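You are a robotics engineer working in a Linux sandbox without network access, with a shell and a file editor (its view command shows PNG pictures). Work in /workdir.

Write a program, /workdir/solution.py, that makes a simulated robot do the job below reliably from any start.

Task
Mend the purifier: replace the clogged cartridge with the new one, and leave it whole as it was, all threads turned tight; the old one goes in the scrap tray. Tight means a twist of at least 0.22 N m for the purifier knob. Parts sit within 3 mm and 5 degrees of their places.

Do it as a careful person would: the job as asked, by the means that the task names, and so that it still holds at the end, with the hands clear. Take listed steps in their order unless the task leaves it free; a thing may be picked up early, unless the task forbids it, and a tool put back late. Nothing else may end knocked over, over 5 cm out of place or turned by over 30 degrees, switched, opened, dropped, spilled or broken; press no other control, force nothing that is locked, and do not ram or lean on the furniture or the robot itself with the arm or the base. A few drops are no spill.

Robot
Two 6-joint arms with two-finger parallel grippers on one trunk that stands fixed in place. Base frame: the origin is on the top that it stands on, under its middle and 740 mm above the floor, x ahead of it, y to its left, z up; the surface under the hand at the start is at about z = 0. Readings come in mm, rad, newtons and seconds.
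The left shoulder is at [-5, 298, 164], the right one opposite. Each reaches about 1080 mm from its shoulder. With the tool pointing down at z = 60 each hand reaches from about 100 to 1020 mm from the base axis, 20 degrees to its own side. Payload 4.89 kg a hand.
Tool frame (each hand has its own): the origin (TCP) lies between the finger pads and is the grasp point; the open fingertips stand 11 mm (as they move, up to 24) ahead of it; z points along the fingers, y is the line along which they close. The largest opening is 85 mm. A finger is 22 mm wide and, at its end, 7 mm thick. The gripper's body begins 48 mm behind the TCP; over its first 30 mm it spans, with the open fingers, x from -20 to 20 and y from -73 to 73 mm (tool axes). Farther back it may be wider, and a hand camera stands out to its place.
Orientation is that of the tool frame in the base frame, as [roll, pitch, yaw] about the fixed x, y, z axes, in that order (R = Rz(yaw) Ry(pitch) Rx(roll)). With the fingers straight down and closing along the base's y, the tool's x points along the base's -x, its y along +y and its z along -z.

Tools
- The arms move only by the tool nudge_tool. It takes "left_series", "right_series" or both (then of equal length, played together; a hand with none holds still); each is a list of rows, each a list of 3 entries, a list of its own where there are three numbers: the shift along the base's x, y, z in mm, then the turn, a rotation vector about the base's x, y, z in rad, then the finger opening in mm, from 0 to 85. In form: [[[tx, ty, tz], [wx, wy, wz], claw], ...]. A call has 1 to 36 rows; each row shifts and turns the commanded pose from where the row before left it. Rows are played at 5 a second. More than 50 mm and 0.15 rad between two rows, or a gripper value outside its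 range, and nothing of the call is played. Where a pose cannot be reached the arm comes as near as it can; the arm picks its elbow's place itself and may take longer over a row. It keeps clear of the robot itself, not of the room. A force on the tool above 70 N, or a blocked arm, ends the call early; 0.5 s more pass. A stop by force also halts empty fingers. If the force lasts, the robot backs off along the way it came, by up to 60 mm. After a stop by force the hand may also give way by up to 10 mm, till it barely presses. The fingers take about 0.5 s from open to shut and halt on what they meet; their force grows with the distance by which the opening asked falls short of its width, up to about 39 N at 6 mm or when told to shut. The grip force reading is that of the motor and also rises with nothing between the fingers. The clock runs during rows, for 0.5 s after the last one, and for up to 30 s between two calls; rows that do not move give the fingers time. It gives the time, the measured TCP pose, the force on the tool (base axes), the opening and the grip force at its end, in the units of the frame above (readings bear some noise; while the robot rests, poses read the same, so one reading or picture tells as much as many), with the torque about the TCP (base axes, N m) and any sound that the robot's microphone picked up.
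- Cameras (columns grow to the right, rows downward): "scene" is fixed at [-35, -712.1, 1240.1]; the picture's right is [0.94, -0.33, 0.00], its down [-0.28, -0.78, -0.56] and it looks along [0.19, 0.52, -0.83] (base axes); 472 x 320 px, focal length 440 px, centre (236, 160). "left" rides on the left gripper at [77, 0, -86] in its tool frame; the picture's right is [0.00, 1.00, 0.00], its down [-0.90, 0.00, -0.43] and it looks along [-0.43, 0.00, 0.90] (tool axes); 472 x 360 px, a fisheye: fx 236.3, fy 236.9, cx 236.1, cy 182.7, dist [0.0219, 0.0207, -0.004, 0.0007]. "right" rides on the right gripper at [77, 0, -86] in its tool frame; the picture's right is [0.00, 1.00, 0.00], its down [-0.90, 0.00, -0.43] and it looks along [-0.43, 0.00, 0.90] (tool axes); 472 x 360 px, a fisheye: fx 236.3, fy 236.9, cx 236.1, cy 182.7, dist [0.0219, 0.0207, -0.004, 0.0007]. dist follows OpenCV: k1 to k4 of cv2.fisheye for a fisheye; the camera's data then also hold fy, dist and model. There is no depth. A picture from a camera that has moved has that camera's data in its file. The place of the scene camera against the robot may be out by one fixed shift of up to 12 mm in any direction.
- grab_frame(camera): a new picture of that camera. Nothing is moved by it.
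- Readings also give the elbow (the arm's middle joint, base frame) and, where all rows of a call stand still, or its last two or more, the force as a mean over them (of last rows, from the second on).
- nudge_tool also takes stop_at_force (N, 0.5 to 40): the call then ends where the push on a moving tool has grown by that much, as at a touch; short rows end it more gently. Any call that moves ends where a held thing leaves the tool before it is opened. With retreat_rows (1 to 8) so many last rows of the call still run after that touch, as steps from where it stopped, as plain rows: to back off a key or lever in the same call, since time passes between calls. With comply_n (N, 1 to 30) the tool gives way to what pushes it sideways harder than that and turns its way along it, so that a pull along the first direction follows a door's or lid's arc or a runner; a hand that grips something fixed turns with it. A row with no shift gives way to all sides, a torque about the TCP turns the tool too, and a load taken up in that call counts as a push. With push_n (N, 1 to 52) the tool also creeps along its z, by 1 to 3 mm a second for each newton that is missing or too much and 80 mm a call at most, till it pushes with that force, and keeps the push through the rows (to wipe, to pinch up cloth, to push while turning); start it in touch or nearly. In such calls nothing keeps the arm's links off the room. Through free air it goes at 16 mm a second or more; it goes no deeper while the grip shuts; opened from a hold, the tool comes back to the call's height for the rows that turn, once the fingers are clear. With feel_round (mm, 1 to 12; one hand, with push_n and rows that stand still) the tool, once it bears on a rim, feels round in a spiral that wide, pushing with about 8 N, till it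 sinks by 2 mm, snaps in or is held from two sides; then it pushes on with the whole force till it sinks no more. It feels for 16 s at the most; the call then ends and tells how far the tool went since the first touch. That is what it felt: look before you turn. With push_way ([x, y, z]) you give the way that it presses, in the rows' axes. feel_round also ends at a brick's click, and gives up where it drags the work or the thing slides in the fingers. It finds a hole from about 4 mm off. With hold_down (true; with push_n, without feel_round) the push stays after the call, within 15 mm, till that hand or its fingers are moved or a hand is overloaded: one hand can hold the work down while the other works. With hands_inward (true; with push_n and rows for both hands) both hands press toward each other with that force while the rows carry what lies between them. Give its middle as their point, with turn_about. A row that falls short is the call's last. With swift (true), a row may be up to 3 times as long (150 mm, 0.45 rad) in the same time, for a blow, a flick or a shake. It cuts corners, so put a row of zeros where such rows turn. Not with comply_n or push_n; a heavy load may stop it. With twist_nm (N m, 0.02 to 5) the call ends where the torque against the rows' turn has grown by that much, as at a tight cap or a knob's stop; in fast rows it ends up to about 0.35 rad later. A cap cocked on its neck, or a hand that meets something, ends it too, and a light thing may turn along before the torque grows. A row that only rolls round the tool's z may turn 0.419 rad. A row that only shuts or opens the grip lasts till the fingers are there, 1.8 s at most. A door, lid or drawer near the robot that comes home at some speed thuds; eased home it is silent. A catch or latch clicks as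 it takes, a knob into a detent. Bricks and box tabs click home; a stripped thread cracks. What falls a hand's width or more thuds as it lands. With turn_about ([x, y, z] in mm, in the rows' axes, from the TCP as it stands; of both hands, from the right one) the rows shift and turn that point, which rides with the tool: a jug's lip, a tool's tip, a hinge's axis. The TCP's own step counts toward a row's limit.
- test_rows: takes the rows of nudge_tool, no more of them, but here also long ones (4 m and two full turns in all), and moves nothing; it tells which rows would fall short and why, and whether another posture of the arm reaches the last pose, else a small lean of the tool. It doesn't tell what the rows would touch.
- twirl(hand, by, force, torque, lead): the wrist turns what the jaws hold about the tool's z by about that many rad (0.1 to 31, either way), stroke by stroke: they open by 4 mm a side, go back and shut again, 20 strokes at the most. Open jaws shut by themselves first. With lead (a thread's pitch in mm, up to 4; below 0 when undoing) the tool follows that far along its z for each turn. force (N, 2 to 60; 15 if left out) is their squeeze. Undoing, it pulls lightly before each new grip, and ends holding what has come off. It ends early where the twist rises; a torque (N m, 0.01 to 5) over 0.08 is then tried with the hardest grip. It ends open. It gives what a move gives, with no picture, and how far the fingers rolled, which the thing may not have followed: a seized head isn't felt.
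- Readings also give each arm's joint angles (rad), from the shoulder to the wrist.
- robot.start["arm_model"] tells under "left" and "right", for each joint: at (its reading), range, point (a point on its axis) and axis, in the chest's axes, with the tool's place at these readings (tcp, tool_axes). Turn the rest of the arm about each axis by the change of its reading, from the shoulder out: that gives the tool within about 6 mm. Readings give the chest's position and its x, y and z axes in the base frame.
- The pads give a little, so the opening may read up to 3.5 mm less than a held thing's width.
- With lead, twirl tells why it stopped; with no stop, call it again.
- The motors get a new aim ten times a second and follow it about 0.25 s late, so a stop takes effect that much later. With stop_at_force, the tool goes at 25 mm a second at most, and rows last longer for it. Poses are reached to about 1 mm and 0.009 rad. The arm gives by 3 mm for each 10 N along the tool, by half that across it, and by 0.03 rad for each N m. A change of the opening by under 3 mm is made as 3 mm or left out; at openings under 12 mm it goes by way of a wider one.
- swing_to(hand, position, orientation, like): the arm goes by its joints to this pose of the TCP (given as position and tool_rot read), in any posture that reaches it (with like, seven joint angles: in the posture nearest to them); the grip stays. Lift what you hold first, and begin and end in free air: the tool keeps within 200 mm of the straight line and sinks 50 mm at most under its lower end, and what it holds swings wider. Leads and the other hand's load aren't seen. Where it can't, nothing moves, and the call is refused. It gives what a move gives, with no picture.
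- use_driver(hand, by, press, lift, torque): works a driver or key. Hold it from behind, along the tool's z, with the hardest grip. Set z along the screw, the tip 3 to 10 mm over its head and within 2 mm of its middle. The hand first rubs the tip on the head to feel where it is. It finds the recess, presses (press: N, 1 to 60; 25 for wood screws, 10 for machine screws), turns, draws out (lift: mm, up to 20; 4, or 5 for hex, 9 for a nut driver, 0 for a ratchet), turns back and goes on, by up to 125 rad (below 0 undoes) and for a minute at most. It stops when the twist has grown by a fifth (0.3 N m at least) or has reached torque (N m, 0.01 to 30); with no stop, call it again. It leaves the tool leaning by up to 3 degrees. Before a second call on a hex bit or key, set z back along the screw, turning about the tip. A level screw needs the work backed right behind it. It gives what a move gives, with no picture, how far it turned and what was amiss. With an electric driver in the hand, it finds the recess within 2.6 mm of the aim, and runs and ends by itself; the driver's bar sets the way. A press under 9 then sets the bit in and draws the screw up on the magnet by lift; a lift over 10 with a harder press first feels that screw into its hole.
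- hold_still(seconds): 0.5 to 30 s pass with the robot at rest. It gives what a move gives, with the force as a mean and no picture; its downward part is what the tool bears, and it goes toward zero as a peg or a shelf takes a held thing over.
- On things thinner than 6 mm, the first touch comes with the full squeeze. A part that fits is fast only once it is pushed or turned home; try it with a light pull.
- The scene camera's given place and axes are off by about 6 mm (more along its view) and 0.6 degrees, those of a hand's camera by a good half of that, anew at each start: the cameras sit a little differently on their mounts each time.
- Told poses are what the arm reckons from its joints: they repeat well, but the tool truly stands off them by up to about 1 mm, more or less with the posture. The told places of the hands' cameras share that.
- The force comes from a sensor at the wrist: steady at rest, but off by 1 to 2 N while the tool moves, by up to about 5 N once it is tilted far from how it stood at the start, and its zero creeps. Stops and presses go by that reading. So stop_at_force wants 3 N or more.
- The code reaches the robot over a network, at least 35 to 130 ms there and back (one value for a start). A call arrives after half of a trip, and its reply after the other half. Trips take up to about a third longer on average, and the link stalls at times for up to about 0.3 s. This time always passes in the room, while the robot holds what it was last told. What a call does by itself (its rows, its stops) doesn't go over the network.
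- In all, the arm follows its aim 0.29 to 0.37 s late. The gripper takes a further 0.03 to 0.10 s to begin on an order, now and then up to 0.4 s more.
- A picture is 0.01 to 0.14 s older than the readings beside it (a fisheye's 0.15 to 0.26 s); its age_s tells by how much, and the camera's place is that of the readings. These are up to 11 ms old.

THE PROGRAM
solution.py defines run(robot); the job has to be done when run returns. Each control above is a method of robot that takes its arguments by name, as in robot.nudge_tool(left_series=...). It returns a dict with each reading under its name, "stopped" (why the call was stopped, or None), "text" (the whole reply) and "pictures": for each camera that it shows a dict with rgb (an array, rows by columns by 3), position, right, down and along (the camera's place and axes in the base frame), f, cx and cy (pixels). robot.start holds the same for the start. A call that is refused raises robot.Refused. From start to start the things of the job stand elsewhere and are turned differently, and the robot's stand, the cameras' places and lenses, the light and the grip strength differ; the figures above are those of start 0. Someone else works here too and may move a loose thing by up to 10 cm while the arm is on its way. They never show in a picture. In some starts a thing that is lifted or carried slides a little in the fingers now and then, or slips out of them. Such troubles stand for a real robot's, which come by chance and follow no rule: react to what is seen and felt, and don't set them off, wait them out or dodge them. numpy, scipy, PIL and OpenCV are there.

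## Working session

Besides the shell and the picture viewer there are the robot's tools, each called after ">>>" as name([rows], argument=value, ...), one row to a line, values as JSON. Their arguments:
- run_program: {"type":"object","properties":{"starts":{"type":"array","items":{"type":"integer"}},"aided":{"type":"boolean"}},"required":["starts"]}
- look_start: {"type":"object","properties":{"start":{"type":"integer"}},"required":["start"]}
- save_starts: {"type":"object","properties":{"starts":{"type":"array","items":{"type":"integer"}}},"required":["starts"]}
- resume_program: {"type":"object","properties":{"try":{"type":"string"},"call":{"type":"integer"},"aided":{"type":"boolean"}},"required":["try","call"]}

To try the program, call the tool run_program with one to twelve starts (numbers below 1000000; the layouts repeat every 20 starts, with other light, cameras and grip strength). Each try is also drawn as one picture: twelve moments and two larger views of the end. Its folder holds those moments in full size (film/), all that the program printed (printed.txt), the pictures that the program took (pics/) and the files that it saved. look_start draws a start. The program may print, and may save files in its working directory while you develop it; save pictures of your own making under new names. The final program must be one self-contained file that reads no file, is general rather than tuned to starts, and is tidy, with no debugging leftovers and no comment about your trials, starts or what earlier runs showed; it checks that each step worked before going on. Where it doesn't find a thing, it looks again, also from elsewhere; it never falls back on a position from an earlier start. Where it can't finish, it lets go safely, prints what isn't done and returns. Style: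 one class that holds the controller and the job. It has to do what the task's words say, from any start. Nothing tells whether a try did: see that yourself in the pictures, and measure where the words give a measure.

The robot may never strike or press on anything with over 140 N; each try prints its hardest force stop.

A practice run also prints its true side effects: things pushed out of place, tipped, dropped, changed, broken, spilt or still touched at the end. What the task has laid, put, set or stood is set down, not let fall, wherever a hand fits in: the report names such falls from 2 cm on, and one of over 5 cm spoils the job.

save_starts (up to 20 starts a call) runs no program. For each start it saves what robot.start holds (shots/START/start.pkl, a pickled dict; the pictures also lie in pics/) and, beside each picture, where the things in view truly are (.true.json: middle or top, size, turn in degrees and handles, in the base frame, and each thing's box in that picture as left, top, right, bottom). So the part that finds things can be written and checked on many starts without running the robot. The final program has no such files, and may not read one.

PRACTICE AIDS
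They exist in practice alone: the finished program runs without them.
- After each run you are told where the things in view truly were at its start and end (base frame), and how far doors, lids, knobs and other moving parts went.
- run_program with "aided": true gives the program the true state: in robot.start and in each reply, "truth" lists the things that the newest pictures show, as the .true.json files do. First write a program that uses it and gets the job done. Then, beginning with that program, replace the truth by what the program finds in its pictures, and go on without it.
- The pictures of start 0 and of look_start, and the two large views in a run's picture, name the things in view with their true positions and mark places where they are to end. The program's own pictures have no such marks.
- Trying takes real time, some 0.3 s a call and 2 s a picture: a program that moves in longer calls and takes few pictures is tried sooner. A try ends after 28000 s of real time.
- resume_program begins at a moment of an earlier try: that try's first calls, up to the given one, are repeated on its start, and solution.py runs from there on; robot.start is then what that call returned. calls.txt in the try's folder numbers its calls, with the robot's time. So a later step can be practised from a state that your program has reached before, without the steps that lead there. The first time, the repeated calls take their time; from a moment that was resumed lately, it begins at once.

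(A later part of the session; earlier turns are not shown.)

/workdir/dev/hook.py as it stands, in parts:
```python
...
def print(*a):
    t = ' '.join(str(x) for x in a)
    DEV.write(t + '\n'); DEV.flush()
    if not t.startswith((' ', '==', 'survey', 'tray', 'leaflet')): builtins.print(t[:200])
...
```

View /workdir/runs/038_start126/film.png

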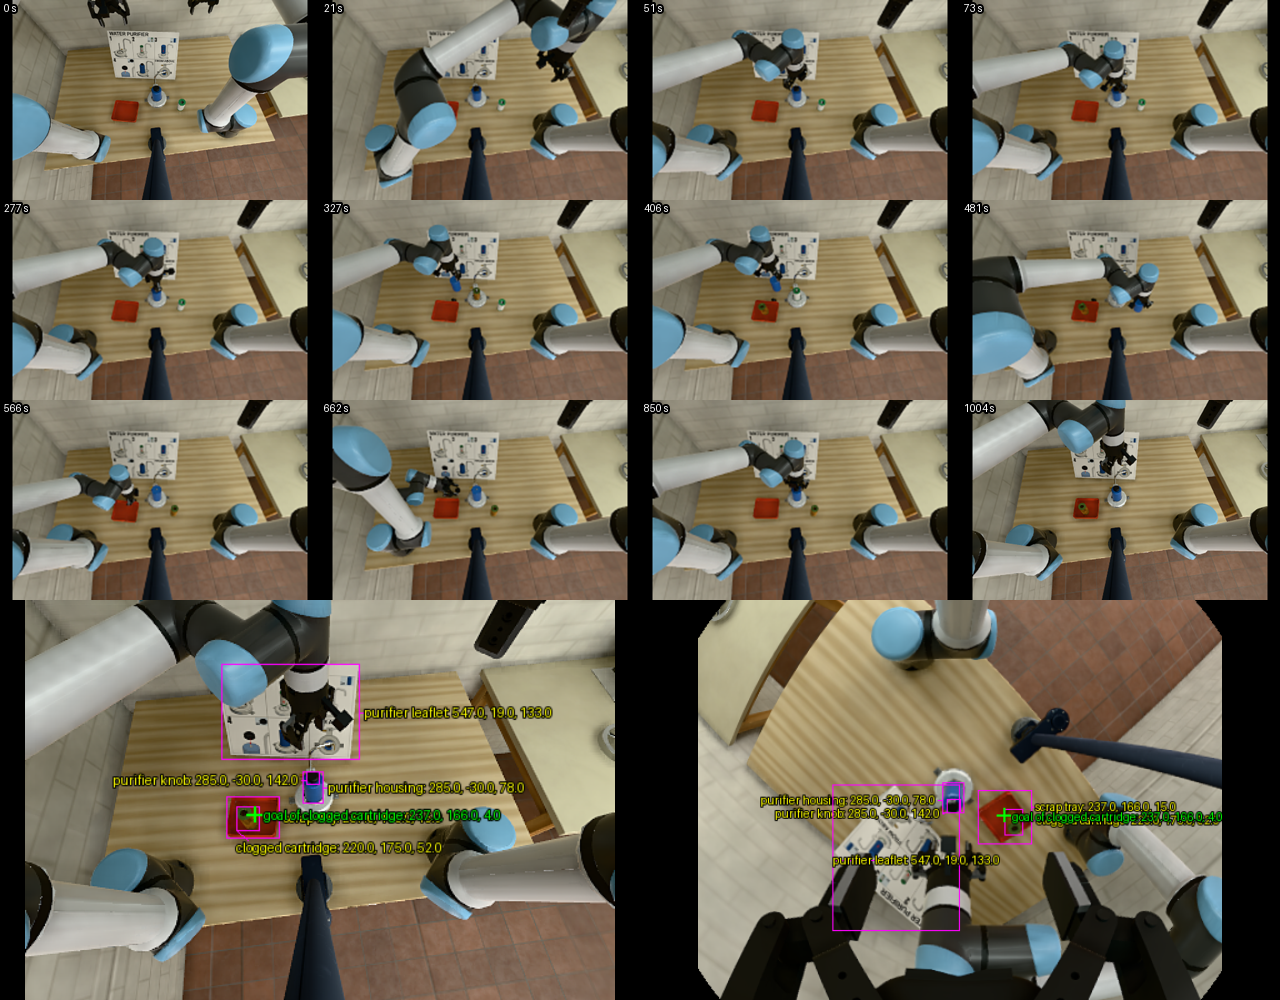

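```bash
cd /workdir && cat > /tmp/sheet.py <<'E'
import glob,cv2,numpy as np,sys,os
d=sys.argv[1]; a=int(sys.argv[2]); b=int(sys.argv[3])
fs=sorted(glob.glob(f'runs/{d}/pics/*left.png'))
print(len(fs))
th=[]
for i,f in list(enumerate(fs))[a:b]:
    t=cv2.resize(cv2.imread(f),(212,162)); cv2.putText(t,os.path.basename(f)[:3],(4,16),0,0.55,(0,255,255),2); th.append(t)
while len(th)%8: th.append(np.zeros_like(th[0]))
cv2.imwrite('/tmp/m.png',np.vstack([np.hstack(th[i:i+8]) for i in range(0,len(th),8)]))
E
python3 /tmp/sheet.py 038_start126 12 84
```

```text
91
```

View /tmp/m.png

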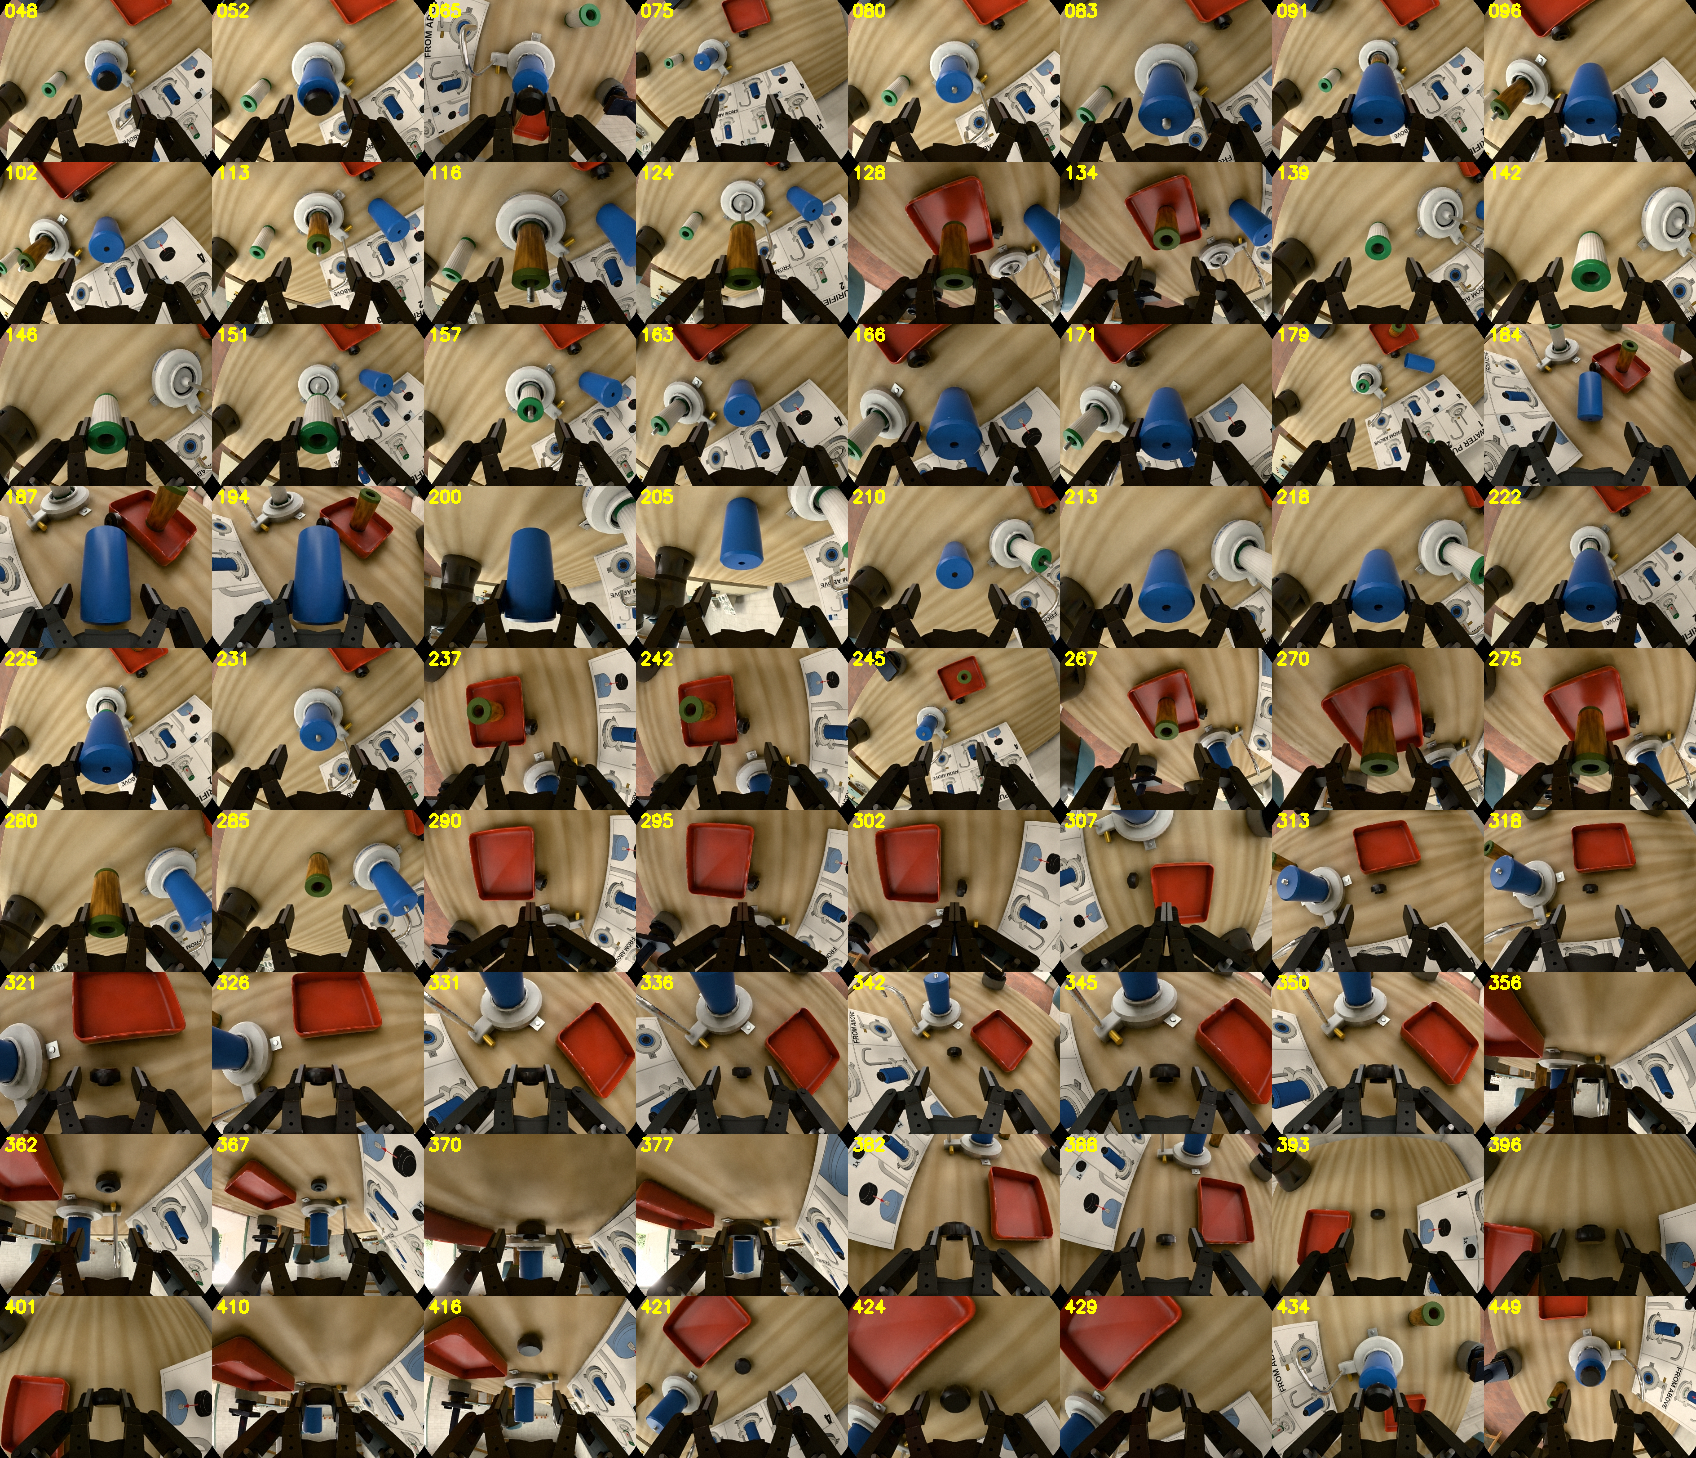

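>>> run_program(starts=[136,137,138,139,140,141,142,143,144,145,146,147])

```text
start 136: the program ran to its end; ended at 646 s after 193 calls; force stops 0; side effects: none; picture: runs/039_start136/film.png
truly, at the start (base frame, mm): new cartridge middle [254.0, -313.0, 48.0], turned 12.0 degrees; purifier housing middle [285.0, -30.0, 78.0], turned -90.0 degrees; purifier knob middle [285.0, -30.0, 142.0], turned -90.0 degrees; scrap tray top [171.0, 214.0, 4.0], turned 125.0 degrees; purifier leaflet middle [595.0, 182.0, 133.0], turned -102.0 degrees
truly, at the end (base frame, mm): purifier housing middle [284.0, -31.0, 78.0], turned -90.0 degrees; purifier knob middle [285.0, -30.0, 142.0], turned 33.0 degrees; clogged cartridge middle [169.0, 216.0, 52.0], turned 165.0 degrees; scrap tray top [171.0, 214.0, 4.0], turned 125.0 degrees; scrap tray middle [171.0, 214.0, 15.0], turned -55.0 degrees
The purifier is mended.

start 137: the program ran to its end; ended at 661 s after 194 calls; force stops 0; side effects: none; picture: runs/039_start137/film.png
truly, at the start (base frame, mm): new cartridge middle [237.0, -257.0, 48.0], turned 96.0 degrees; purifier housing middle [235.0, -80.0, 78.0], turned -90.0 degrees; purifier knob middle [235.0, -80.0, 142.0], turned -90.0 degrees; scrap tray top [123.0, 264.0, 4.0], turned 108.0 degrees; purifier leaflet middle [500.0, -5.0, 133.0], turned -101.0 degrees
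truly, at the end (base frame, mm): purifier housing middle [235.0, -79.0, 78.0], turned -90.0 degrees; purifier knob middle [235.0, -80.0, 142.0], turned 31.0 degrees; clogged cartridge middle [123.0, 264.0, 52.0], turned -14.0 degrees; scrap tray top [123.0, 264.0, 4.0], turned 108.0 degrees; purifier leaflet middle [500.0, -5.0, 133.0], turned -101.0 degrees
The purifier is mended.

start 138: the program ran to its end; ended at 650 s after 209 calls; force stops 0; side effects: none; picture: runs/039_start138/film.png
truly, at the start (base frame, mm): new cartridge middle [354.0, -332.0, 48.0], turned 79.0 degrees; purifier housing middle [285.0, -80.0, 78.0], turned -90.0 degrees; purifier knob middle [285.0, -80.0, 142.0], turned -90.0 degrees; scrap tray top [282.0, 206.0, 4.0], turned 61.0 degrees; purifier leaflet middle [588.0, 83.0, 133.0], turned -88.0 degrees; scrap tray middle [282.0, 206.0, 15.0], turned -119.0 degrees
truly, at the end (base frame, mm): purifier housing middle [285.0, -81.0, 78.0], turned -88.0 degrees; purifier knob middle [285.0, -80.0, 142.0], turned 33.0 degrees; clogged cartridge middle [286.0, 206.0, 52.0], turned -90.0 degrees; scrap tray top [282.0, 206.0, 4.0], turned 61.0 degrees; purifier leaflet middle [588.0, 83.0, 133.0], turned -88.0 degrees; scrap tray middle [282.0, 206.0, 15.0], turned -119.0 degrees
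The purifier is mended.

start 139: the program ran to its end; ended at 1039 s after 428 calls; force stops 0; side effects: none; picture: runs/039_start139/film.png
truly, at the start (base frame, mm): new cartridge middle [214.0, -357.0, 48.0], turned -82.0 degrees; purifier housing middle [235.0, -30.0, 78.0], turned -90.0 degrees; purifier knob middle [235.0, -30.0, 142.0], turned -90.0 degrees; scrap tray top [247.0, 175.0, 4.0], turned 62.0 degrees; purifier leaflet middle [544.0, 236.0, 133.0], turned -89.0 degrees
truly, at the end (base frame, mm): purifier housing middle [235.0, -30.0, 78.0], turned 6.0 degrees; purifier knob middle [235.0, -30.0, 142.0], turned 20.0 degrees; clogged cartridge middle [261.0, 196.0, 52.0], turned -91.0 degrees; scrap tray top [247.0, 175.0, 4.0], turned 62.0 degrees; scrap tray middle [247.0, 175.0, 15.0], turned -118.0 degrees
Setback: the housing slipped from the fingers.
Setback: the housing slipped from the fingers.
Setback: the arm did not get where it was sent (it fell short).
Setback: the housing is no longer between the fingers.
Setback: the housing does not go onto its seat.
Setback: the fingers did not close on the knob.
The purifier is mended.

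start 140: the program ran to its end; ended at 658 s after 206 calls; force stops 0; side effects: none; picture: runs/039_start140/film.png
truly, at the start (base frame, mm): new cartridge middle [203.0, -279.0, 48.0], turned 102.0 degrees; purifier housing middle [235.0, -130.0, 78.0], turned -90.0 degrees; purifier knob middle [235.0, -130.0, 142.0], turned -90.0 degrees; scrap tray top [175.0, 227.0, 4.0], turned 120.0 degrees; purifier leaflet middle [556.0, 43.0, 133.0], turned -83.0 degrees
truly, at the end (base frame, mm): purifier housing middle [236.0, -130.0, 78.0], turned -93.0 degrees; purifier knob middle [235.0, -130.0, 142.0], turned 30.0 degrees; clogged cartridge middle [176.0, 228.0, 52.0], turned 165.0 degrees; scrap tray top [175.0, 227.0, 4.0], turned 120.0 degrees; purifier leaflet middle [556.0, 43.0, 133.0], turned -83.0 degrees
The purifier is mended.

start 141: the program ran to its end; ended at 658 s after 201 calls; force stops 0; side effects: none; picture: runs/039_start141/film.png
truly, at the start (base frame, mm): new cartridge middle [223.0, -220.0, 48.0], turned -175.0 degrees; purifier housing middle [185.0, -130.0, 78.0], turned -90.0 degrees; purifier knob middle [185.0, -130.0, 142.0], turned -90.0 degrees; scrap tray top [161.0, 109.0, 4.0], turned 53.0 degrees; purifier leaflet middle [478.0, 140.0, 133.0], turned -108.0 degrees
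truly, at the end (base frame, mm): purifier housing middle [185.0, -131.0, 78.0], turned -91.0 degrees; purifier knob middle [185.0, -130.0, 142.0], turned 23.0 degrees; clogged cartridge middle [160.0, 109.0, 52.0], turned 60.0 degrees; scrap tray top [161.0, 109.0, 4.0], turned 53.0 degrees; scrap tray middle [161.0, 109.0, 15.0], turned -127.0 degrees
The purifier is mended.

start 142: the program ran to its end; ended at 654 s after 202 calls; force stops 0; side effects: none; picture: runs/039_start142/film.png
truly, at the start (base frame, mm): new cartridge middle [337.0, -324.0, 48.0], turned -69.0 degrees; purifier housing middle [235.0, -80.0, 78.0], turned -90.0 degrees; purifier knob middle [235.0, -80.0, 142.0], turned -90.0 degrees; scrap tray top [299.0, 278.0, 4.0], turned 90.0 degrees; purifier leaflet middle [514.0, 156.0, 133.0], turned -89.0 degrees; scrap tray middle [299.0, 278.0, 15.0], turned -90.0 degrees
truly, at the end (base frame, mm): purifier housing middle [235.0, -81.0, 78.0], turned -90.0 degrees; purifier knob middle [235.0, -80.0, 142.0], turned 11.0 degrees; clogged cartridge middle [301.0, 280.0, 52.0], turned -91.0 degrees; scrap tray top [299.0, 278.0, 4.0], turned 90.0 degrees; purifier leaflet middle [514.0, 156.0, 133.0], turned -89.0 degrees
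The purifier is mended.

start 143: the program ran to its end; ended at 697 s after 241 calls; force stops 0; side effects: none; picture: runs/039_start143/film.png
truly, at the start (base frame, mm): new cartridge middle [294.0, -176.0, 48.0], turned 86.0 degrees; purifier housing middle [235.0, -80.0, 78.0], turned -90.0 degrees; purifier knob middle [235.0, -80.0, 142.0], turned -90.0 degrees; scrap tray top [215.0, 195.0, 4.0], turned 122.0 degrees; purifier leaflet middle [536.0, -34.0, 133.0], turned -71.0 degrees
truly, at the end (base frame, mm): purifier housing middle [235.0, -80.0, 78.0], turned -124.0 degrees; purifier knob middle [235.0, -80.0, 142.0], turned -2.0 degrees; clogged cartridge middle [216.0, 195.0, 52.0], turned -146.0 degrees; scrap tray top [215.0, 195.0, 4.0], turned 122.0 degrees; purifier leaflet middle [536.0, -34.0, 133.0], turned -71.0 degrees; scrap tray middle [215.0, 195.0, 15.0], turned -58.0 degrees
Setback: the clogged cartridge slipped from the fingers.
The purifier is mended.

start 144: the program ran to its end; ended at 711 s after 202 calls; force stops 0; side effects: none; picture: runs/039_start144/film.png
truly, at the start (base frame, mm): new cartridge middle [198.0, -412.0, 48.0], turned 36.0 degrees; purifier housing middle [235.0, -130.0, 78.0], turned -90.0 degrees; purifier knob middle [235.0, -130.0, 142.0], turned -90.0 degrees; scrap tray top [312.0, 156.0, 4.0], turned 93.0 degrees; purifier leaflet middle [555.0, 18.0, 133.0], turned -90.0 degrees
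truly, at the end (base frame, mm): purifier housing middle [236.0, -130.0, 78.0], turned -91.0 degrees; purifier knob middle [235.0, -130.0, 142.0], turned 30.0 degrees; clogged cartridge middle [313.0, 157.0, 52.0], turned -90.0 degrees; scrap tray top [312.0, 156.0, 4.0], turned 93.0 degrees; purifier leaflet middle [555.0, 18.0, 133.0], turned -90.0 degrees; scrap tray middle [312.0, 156.0, 15.0], turned -87.0 degrees
The purifier is mended.

start 145: the program ran to its end; ended at 649 s after 199 calls; force stops 0; side effects: none; picture: runs/039_start145/film.png
truly, at the start (base frame, mm): new cartridge middle [166.0, -200.0, 48.0], turned -126.0 degrees; purifier housing middle [285.0, -80.0, 78.0], turned -90.0 degrees; purifier knob middle [285.0, -80.0, 142.0], turned -90.0 degrees; scrap tray top [283.0, 277.0, 4.0], turned 71.0 degrees; purifier leaflet middle [658.0, 3.0, 133.0], turned -88.0 degrees; scrap tray middle [283.0, 277.0, 15.0], turned -109.0 degrees
truly, at the end (base frame, mm): purifier housing middle [284.0, -81.0, 78.0], turned -89.0 degrees; purifier knob middle [285.0, -80.0, 142.0], turned 39.0 degrees; clogged cartridge middle [288.0, 276.0, 52.0], turned -90.0 degrees; scrap tray top [283.0, 277.0, 4.0], turned 71.0 degrees
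The purifier is mended.

start 146: the program ran to its end; ended at 626 s after 192 calls; force stops 0; side effects: none; picture: runs/039_start146/film.png
truly, at the start (base frame, mm): new cartridge middle [205.0, -169.0, 48.0], turned -97.0 degrees; purifier housing middle [285.0, -30.0, 78.0], turned -90.0 degrees; purifier knob middle [285.0, -30.0, 142.0], turned -90.0 degrees; scrap tray top [219.0, 173.0, 4.0], turned 78.0 degrees; purifier leaflet middle [547.0, 19.0, 133.0], turned -100.0 degrees
truly, at the end (base frame, mm): purifier housing middle [286.0, -30.0, 78.0], turned -90.0 degrees; purifier knob middle [285.0, -30.0, 142.0], turned 25.0 degrees; clogged cartridge middle [221.0, 173.0, 52.0], turned -166.0 degrees; scrap tray top [219.0, 173.0, 4.0], turned 78.0 degrees; purifier leaflet middle [547.0, 19.0, 133.0], turned -100.0 degrees; scrap tray middle [219.0, 173.0, 15.0], turned -102.0 degrees
The purifier is mended.

start 147: the program ran to its end; ended at 701 s after 224 calls; force stops 0; side effects: none; picture: runs/039_start147/film.png
truly, at the start (base frame, mm): new cartridge middle [265.0, -168.0, 48.0], turned -91.0 degrees; purifier housing middle [185.0, -80.0, 78.0], turned -90.0 degrees; purifier knob middle [185.0, -80.0, 142.0], turned -90.0 degrees; scrap tray top [201.0, 283.0, 4.0], turned 81.0 degrees; purifier leaflet middle [543.0, 2.0, 133.0], turned -86.0 degrees
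truly, at the end (base frame, mm): purifier housing middle [185.0, -80.0, 78.0], turned -91.0 degrees; purifier knob middle [185.0, -80.0, 142.0], turned 24.0 degrees; clogged cartridge middle [204.0, 283.0, 52.0], turned 89.0 degrees; scrap tray top [201.0, 283.0, 4.0], turned 81.0 degrees; purifier leaflet middle [543.0, 2.0, 133.0], turned -86.0 degrees
The purifier is mended.
```

```bash
cd /workdir && cmp solution.py runs/039_start139/solution.py && cmp solution.py dev/solution_037.py && echo same && python3 /tmp/sheet.py 039_start139 12 84
```

```text
same
85
```

View /tmp/m.png

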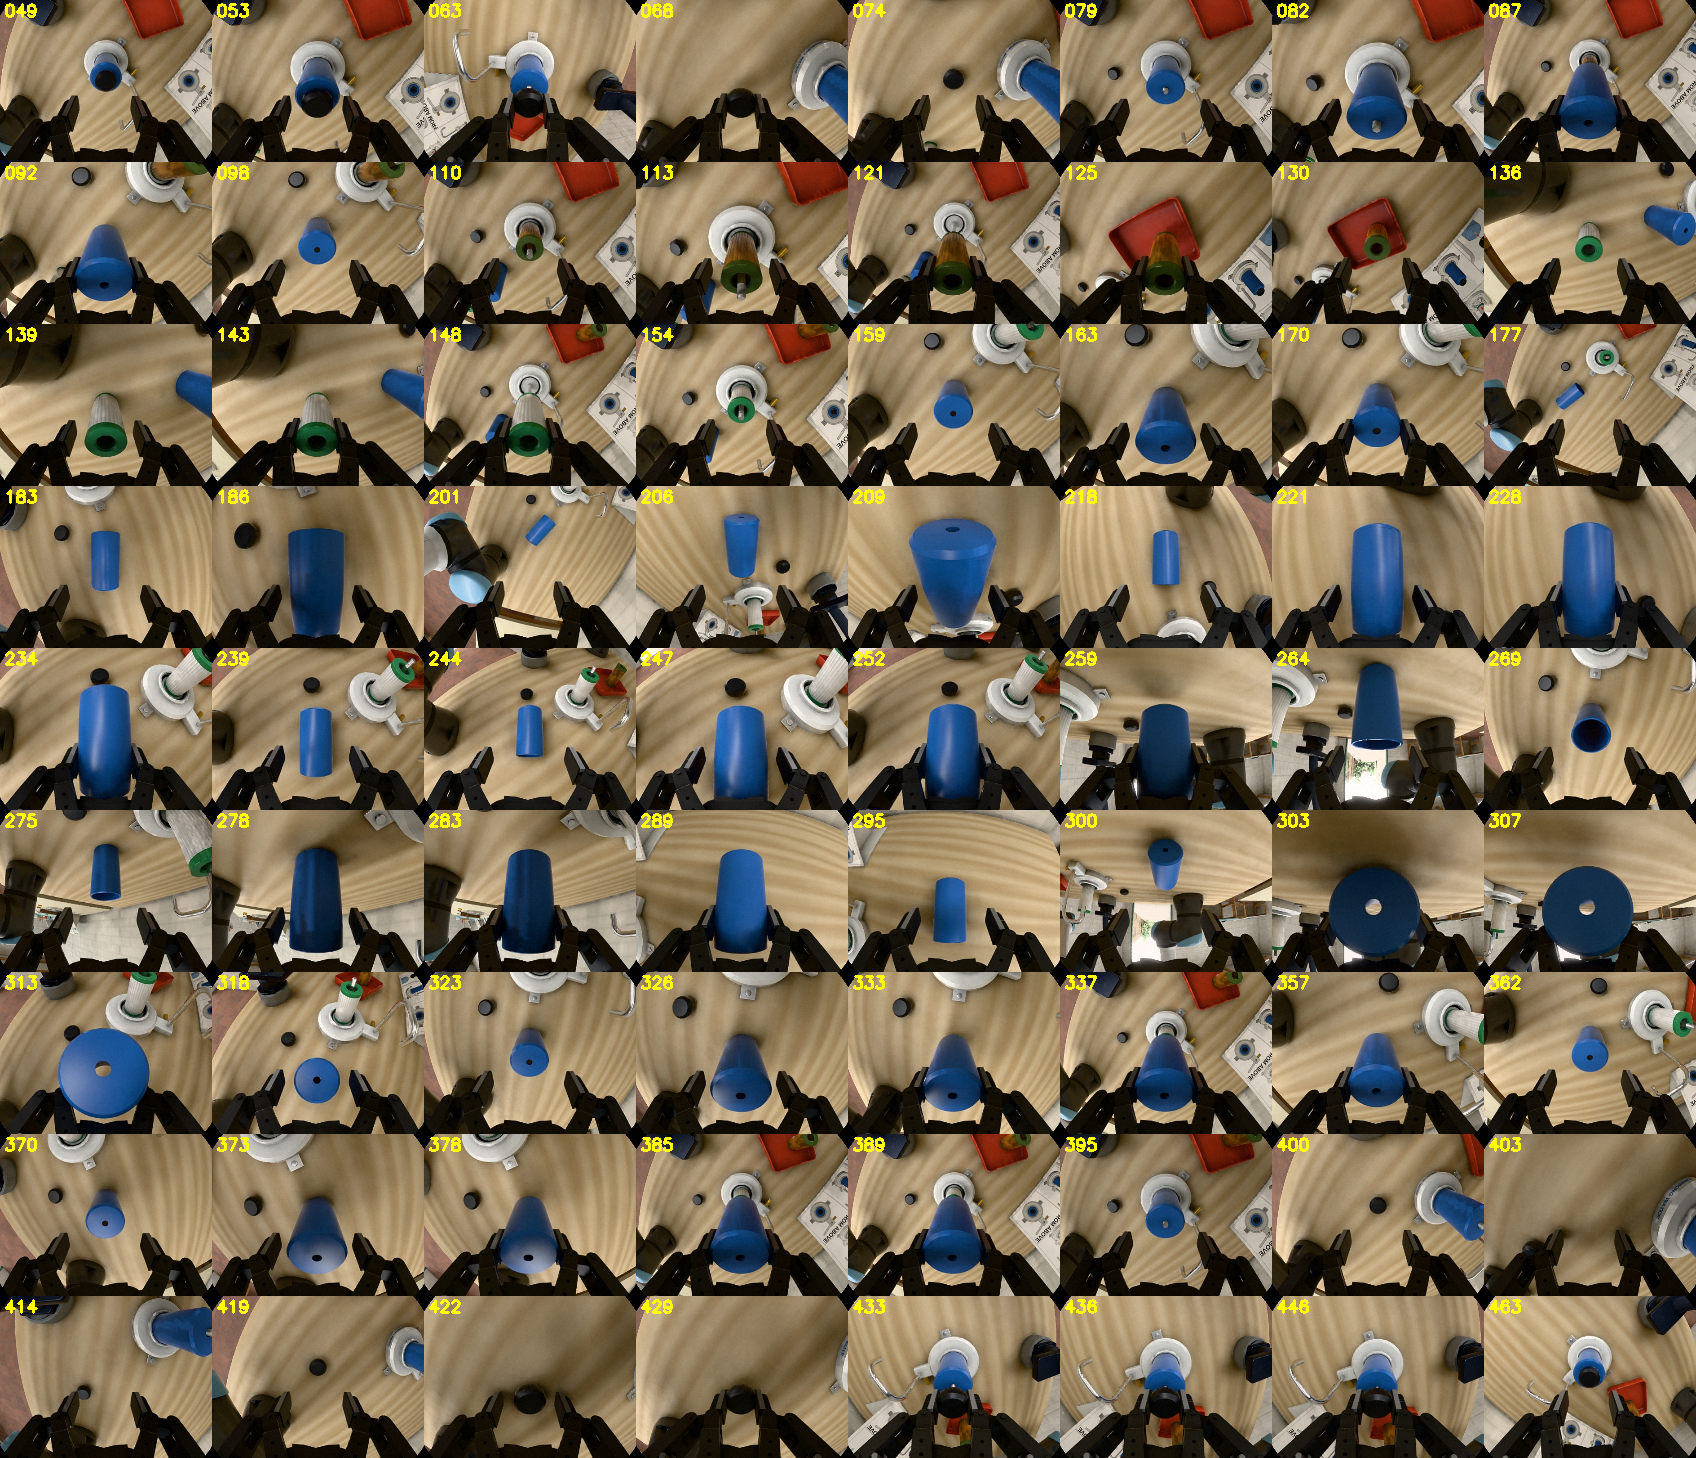

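View /workdir/runs/039_start143/film.png

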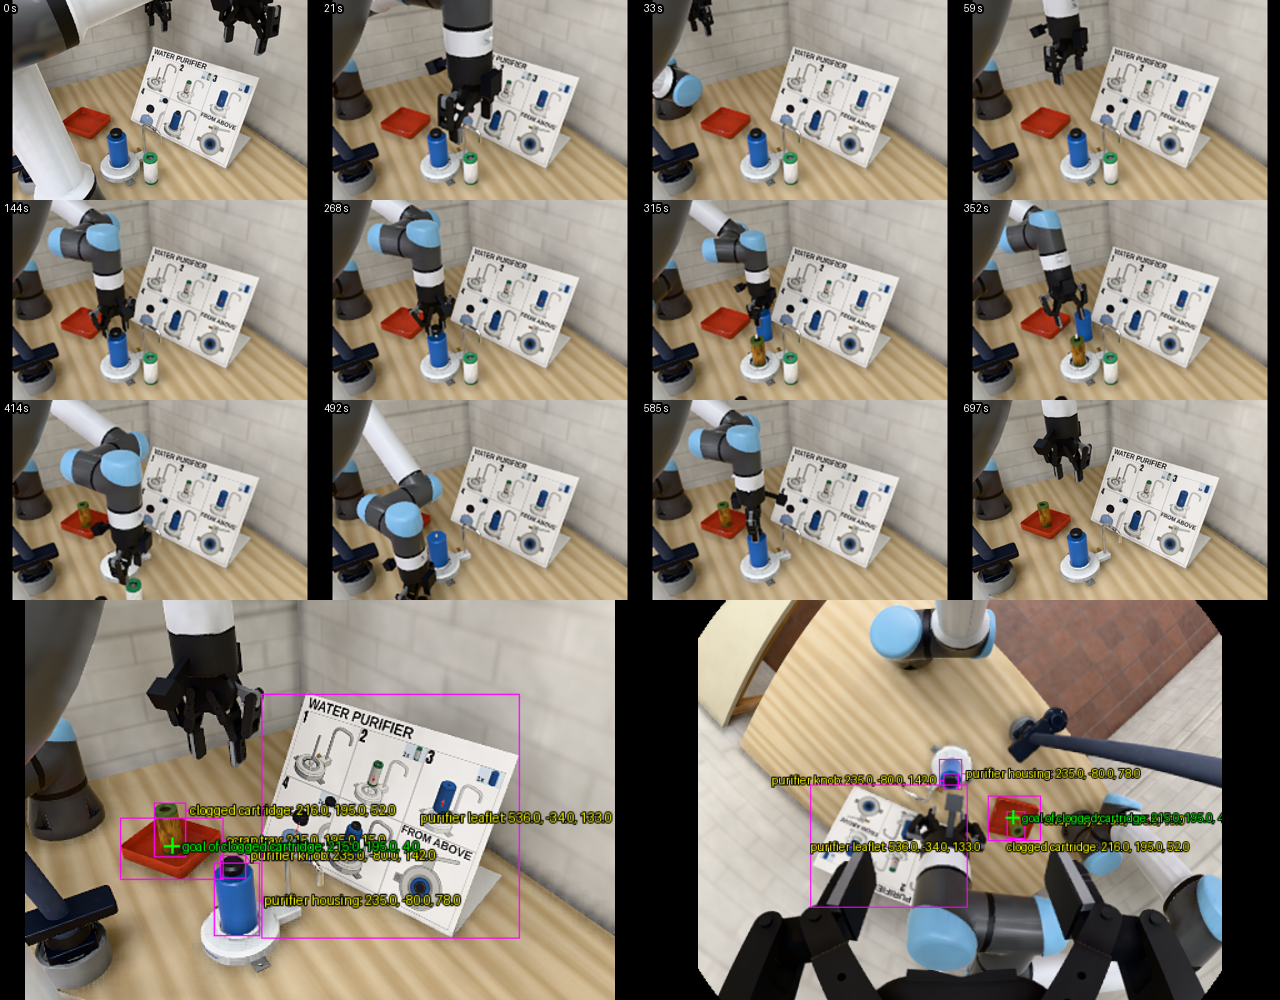

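```bash
cd /workdir && grep -nE "open\(|pickle|truth|imwrite|imread|np\.(load|save)|import os|TODO|debug" solution.py; grep -n "print(" solution.py; awk 'length>120' solution.py | wc -l
for d in runs/03[789]_start*; do cmp -s solution.py $d/solution.py || echo "differs: $d"; done
echo "tries: $(ls -d runs/03[789]_start* | wc -l)  mended: $(grep -l 'is mended' runs/03[789]_start*/printed.txt | wc -l)  with slips: $(grep -l slipped runs/03[789]_start*/printed.txt | wc -l)"
grep -H Setback runs/03[789]_start*/printed.txt | sed 's#runs/##; s#/printed.txt##'
```

```text
538:        return [pose for pose in poses if self.is_open(pose.middle) and self.filled(view, name, pose) > 0.2]
556:        return self.is_open(pose.middle) and not overlaps and -8 < gap < 35
782:    def is_open(self, place):
1374:                print(f'Setback: {setback}.')
1400:            print('The purifier is mended.')
1403:            print(f'Stopped: {reason}. Not done: {", ".join(step[0] for step in steps)}.')
0
tries: 36  mended: 36  with slips: 6
037_start112:Setback: the knob is no longer between the fingers.
037_start113:Setback: the housing slipped from the fingers.
037_start123:Setback: the fingers did not close on the knob.
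038_start126:Setback: the knob slipped from the fingers.
038_start126:Setback: the housing slipped from the fingers.
038_start128:Setback: the new cartridge slipped from the fingers.
038_start134:Setback: the housing slipped from the fingers.
039_start139:Setback: the housing slipped from the fingers.
039_start139:Setback: the housing slipped from the fingers.
039_start139:Setback: the arm did not get where it was sent (it fell short).
039_start139:Setback: the housing is no longer between the fingers.
039_start139:Setback: the housing does not go onto its seat.
039_start139:Setback: the fingers did not close on the knob.
039_start143:Setback: the clogged cartridge slipped from the fingers.
```

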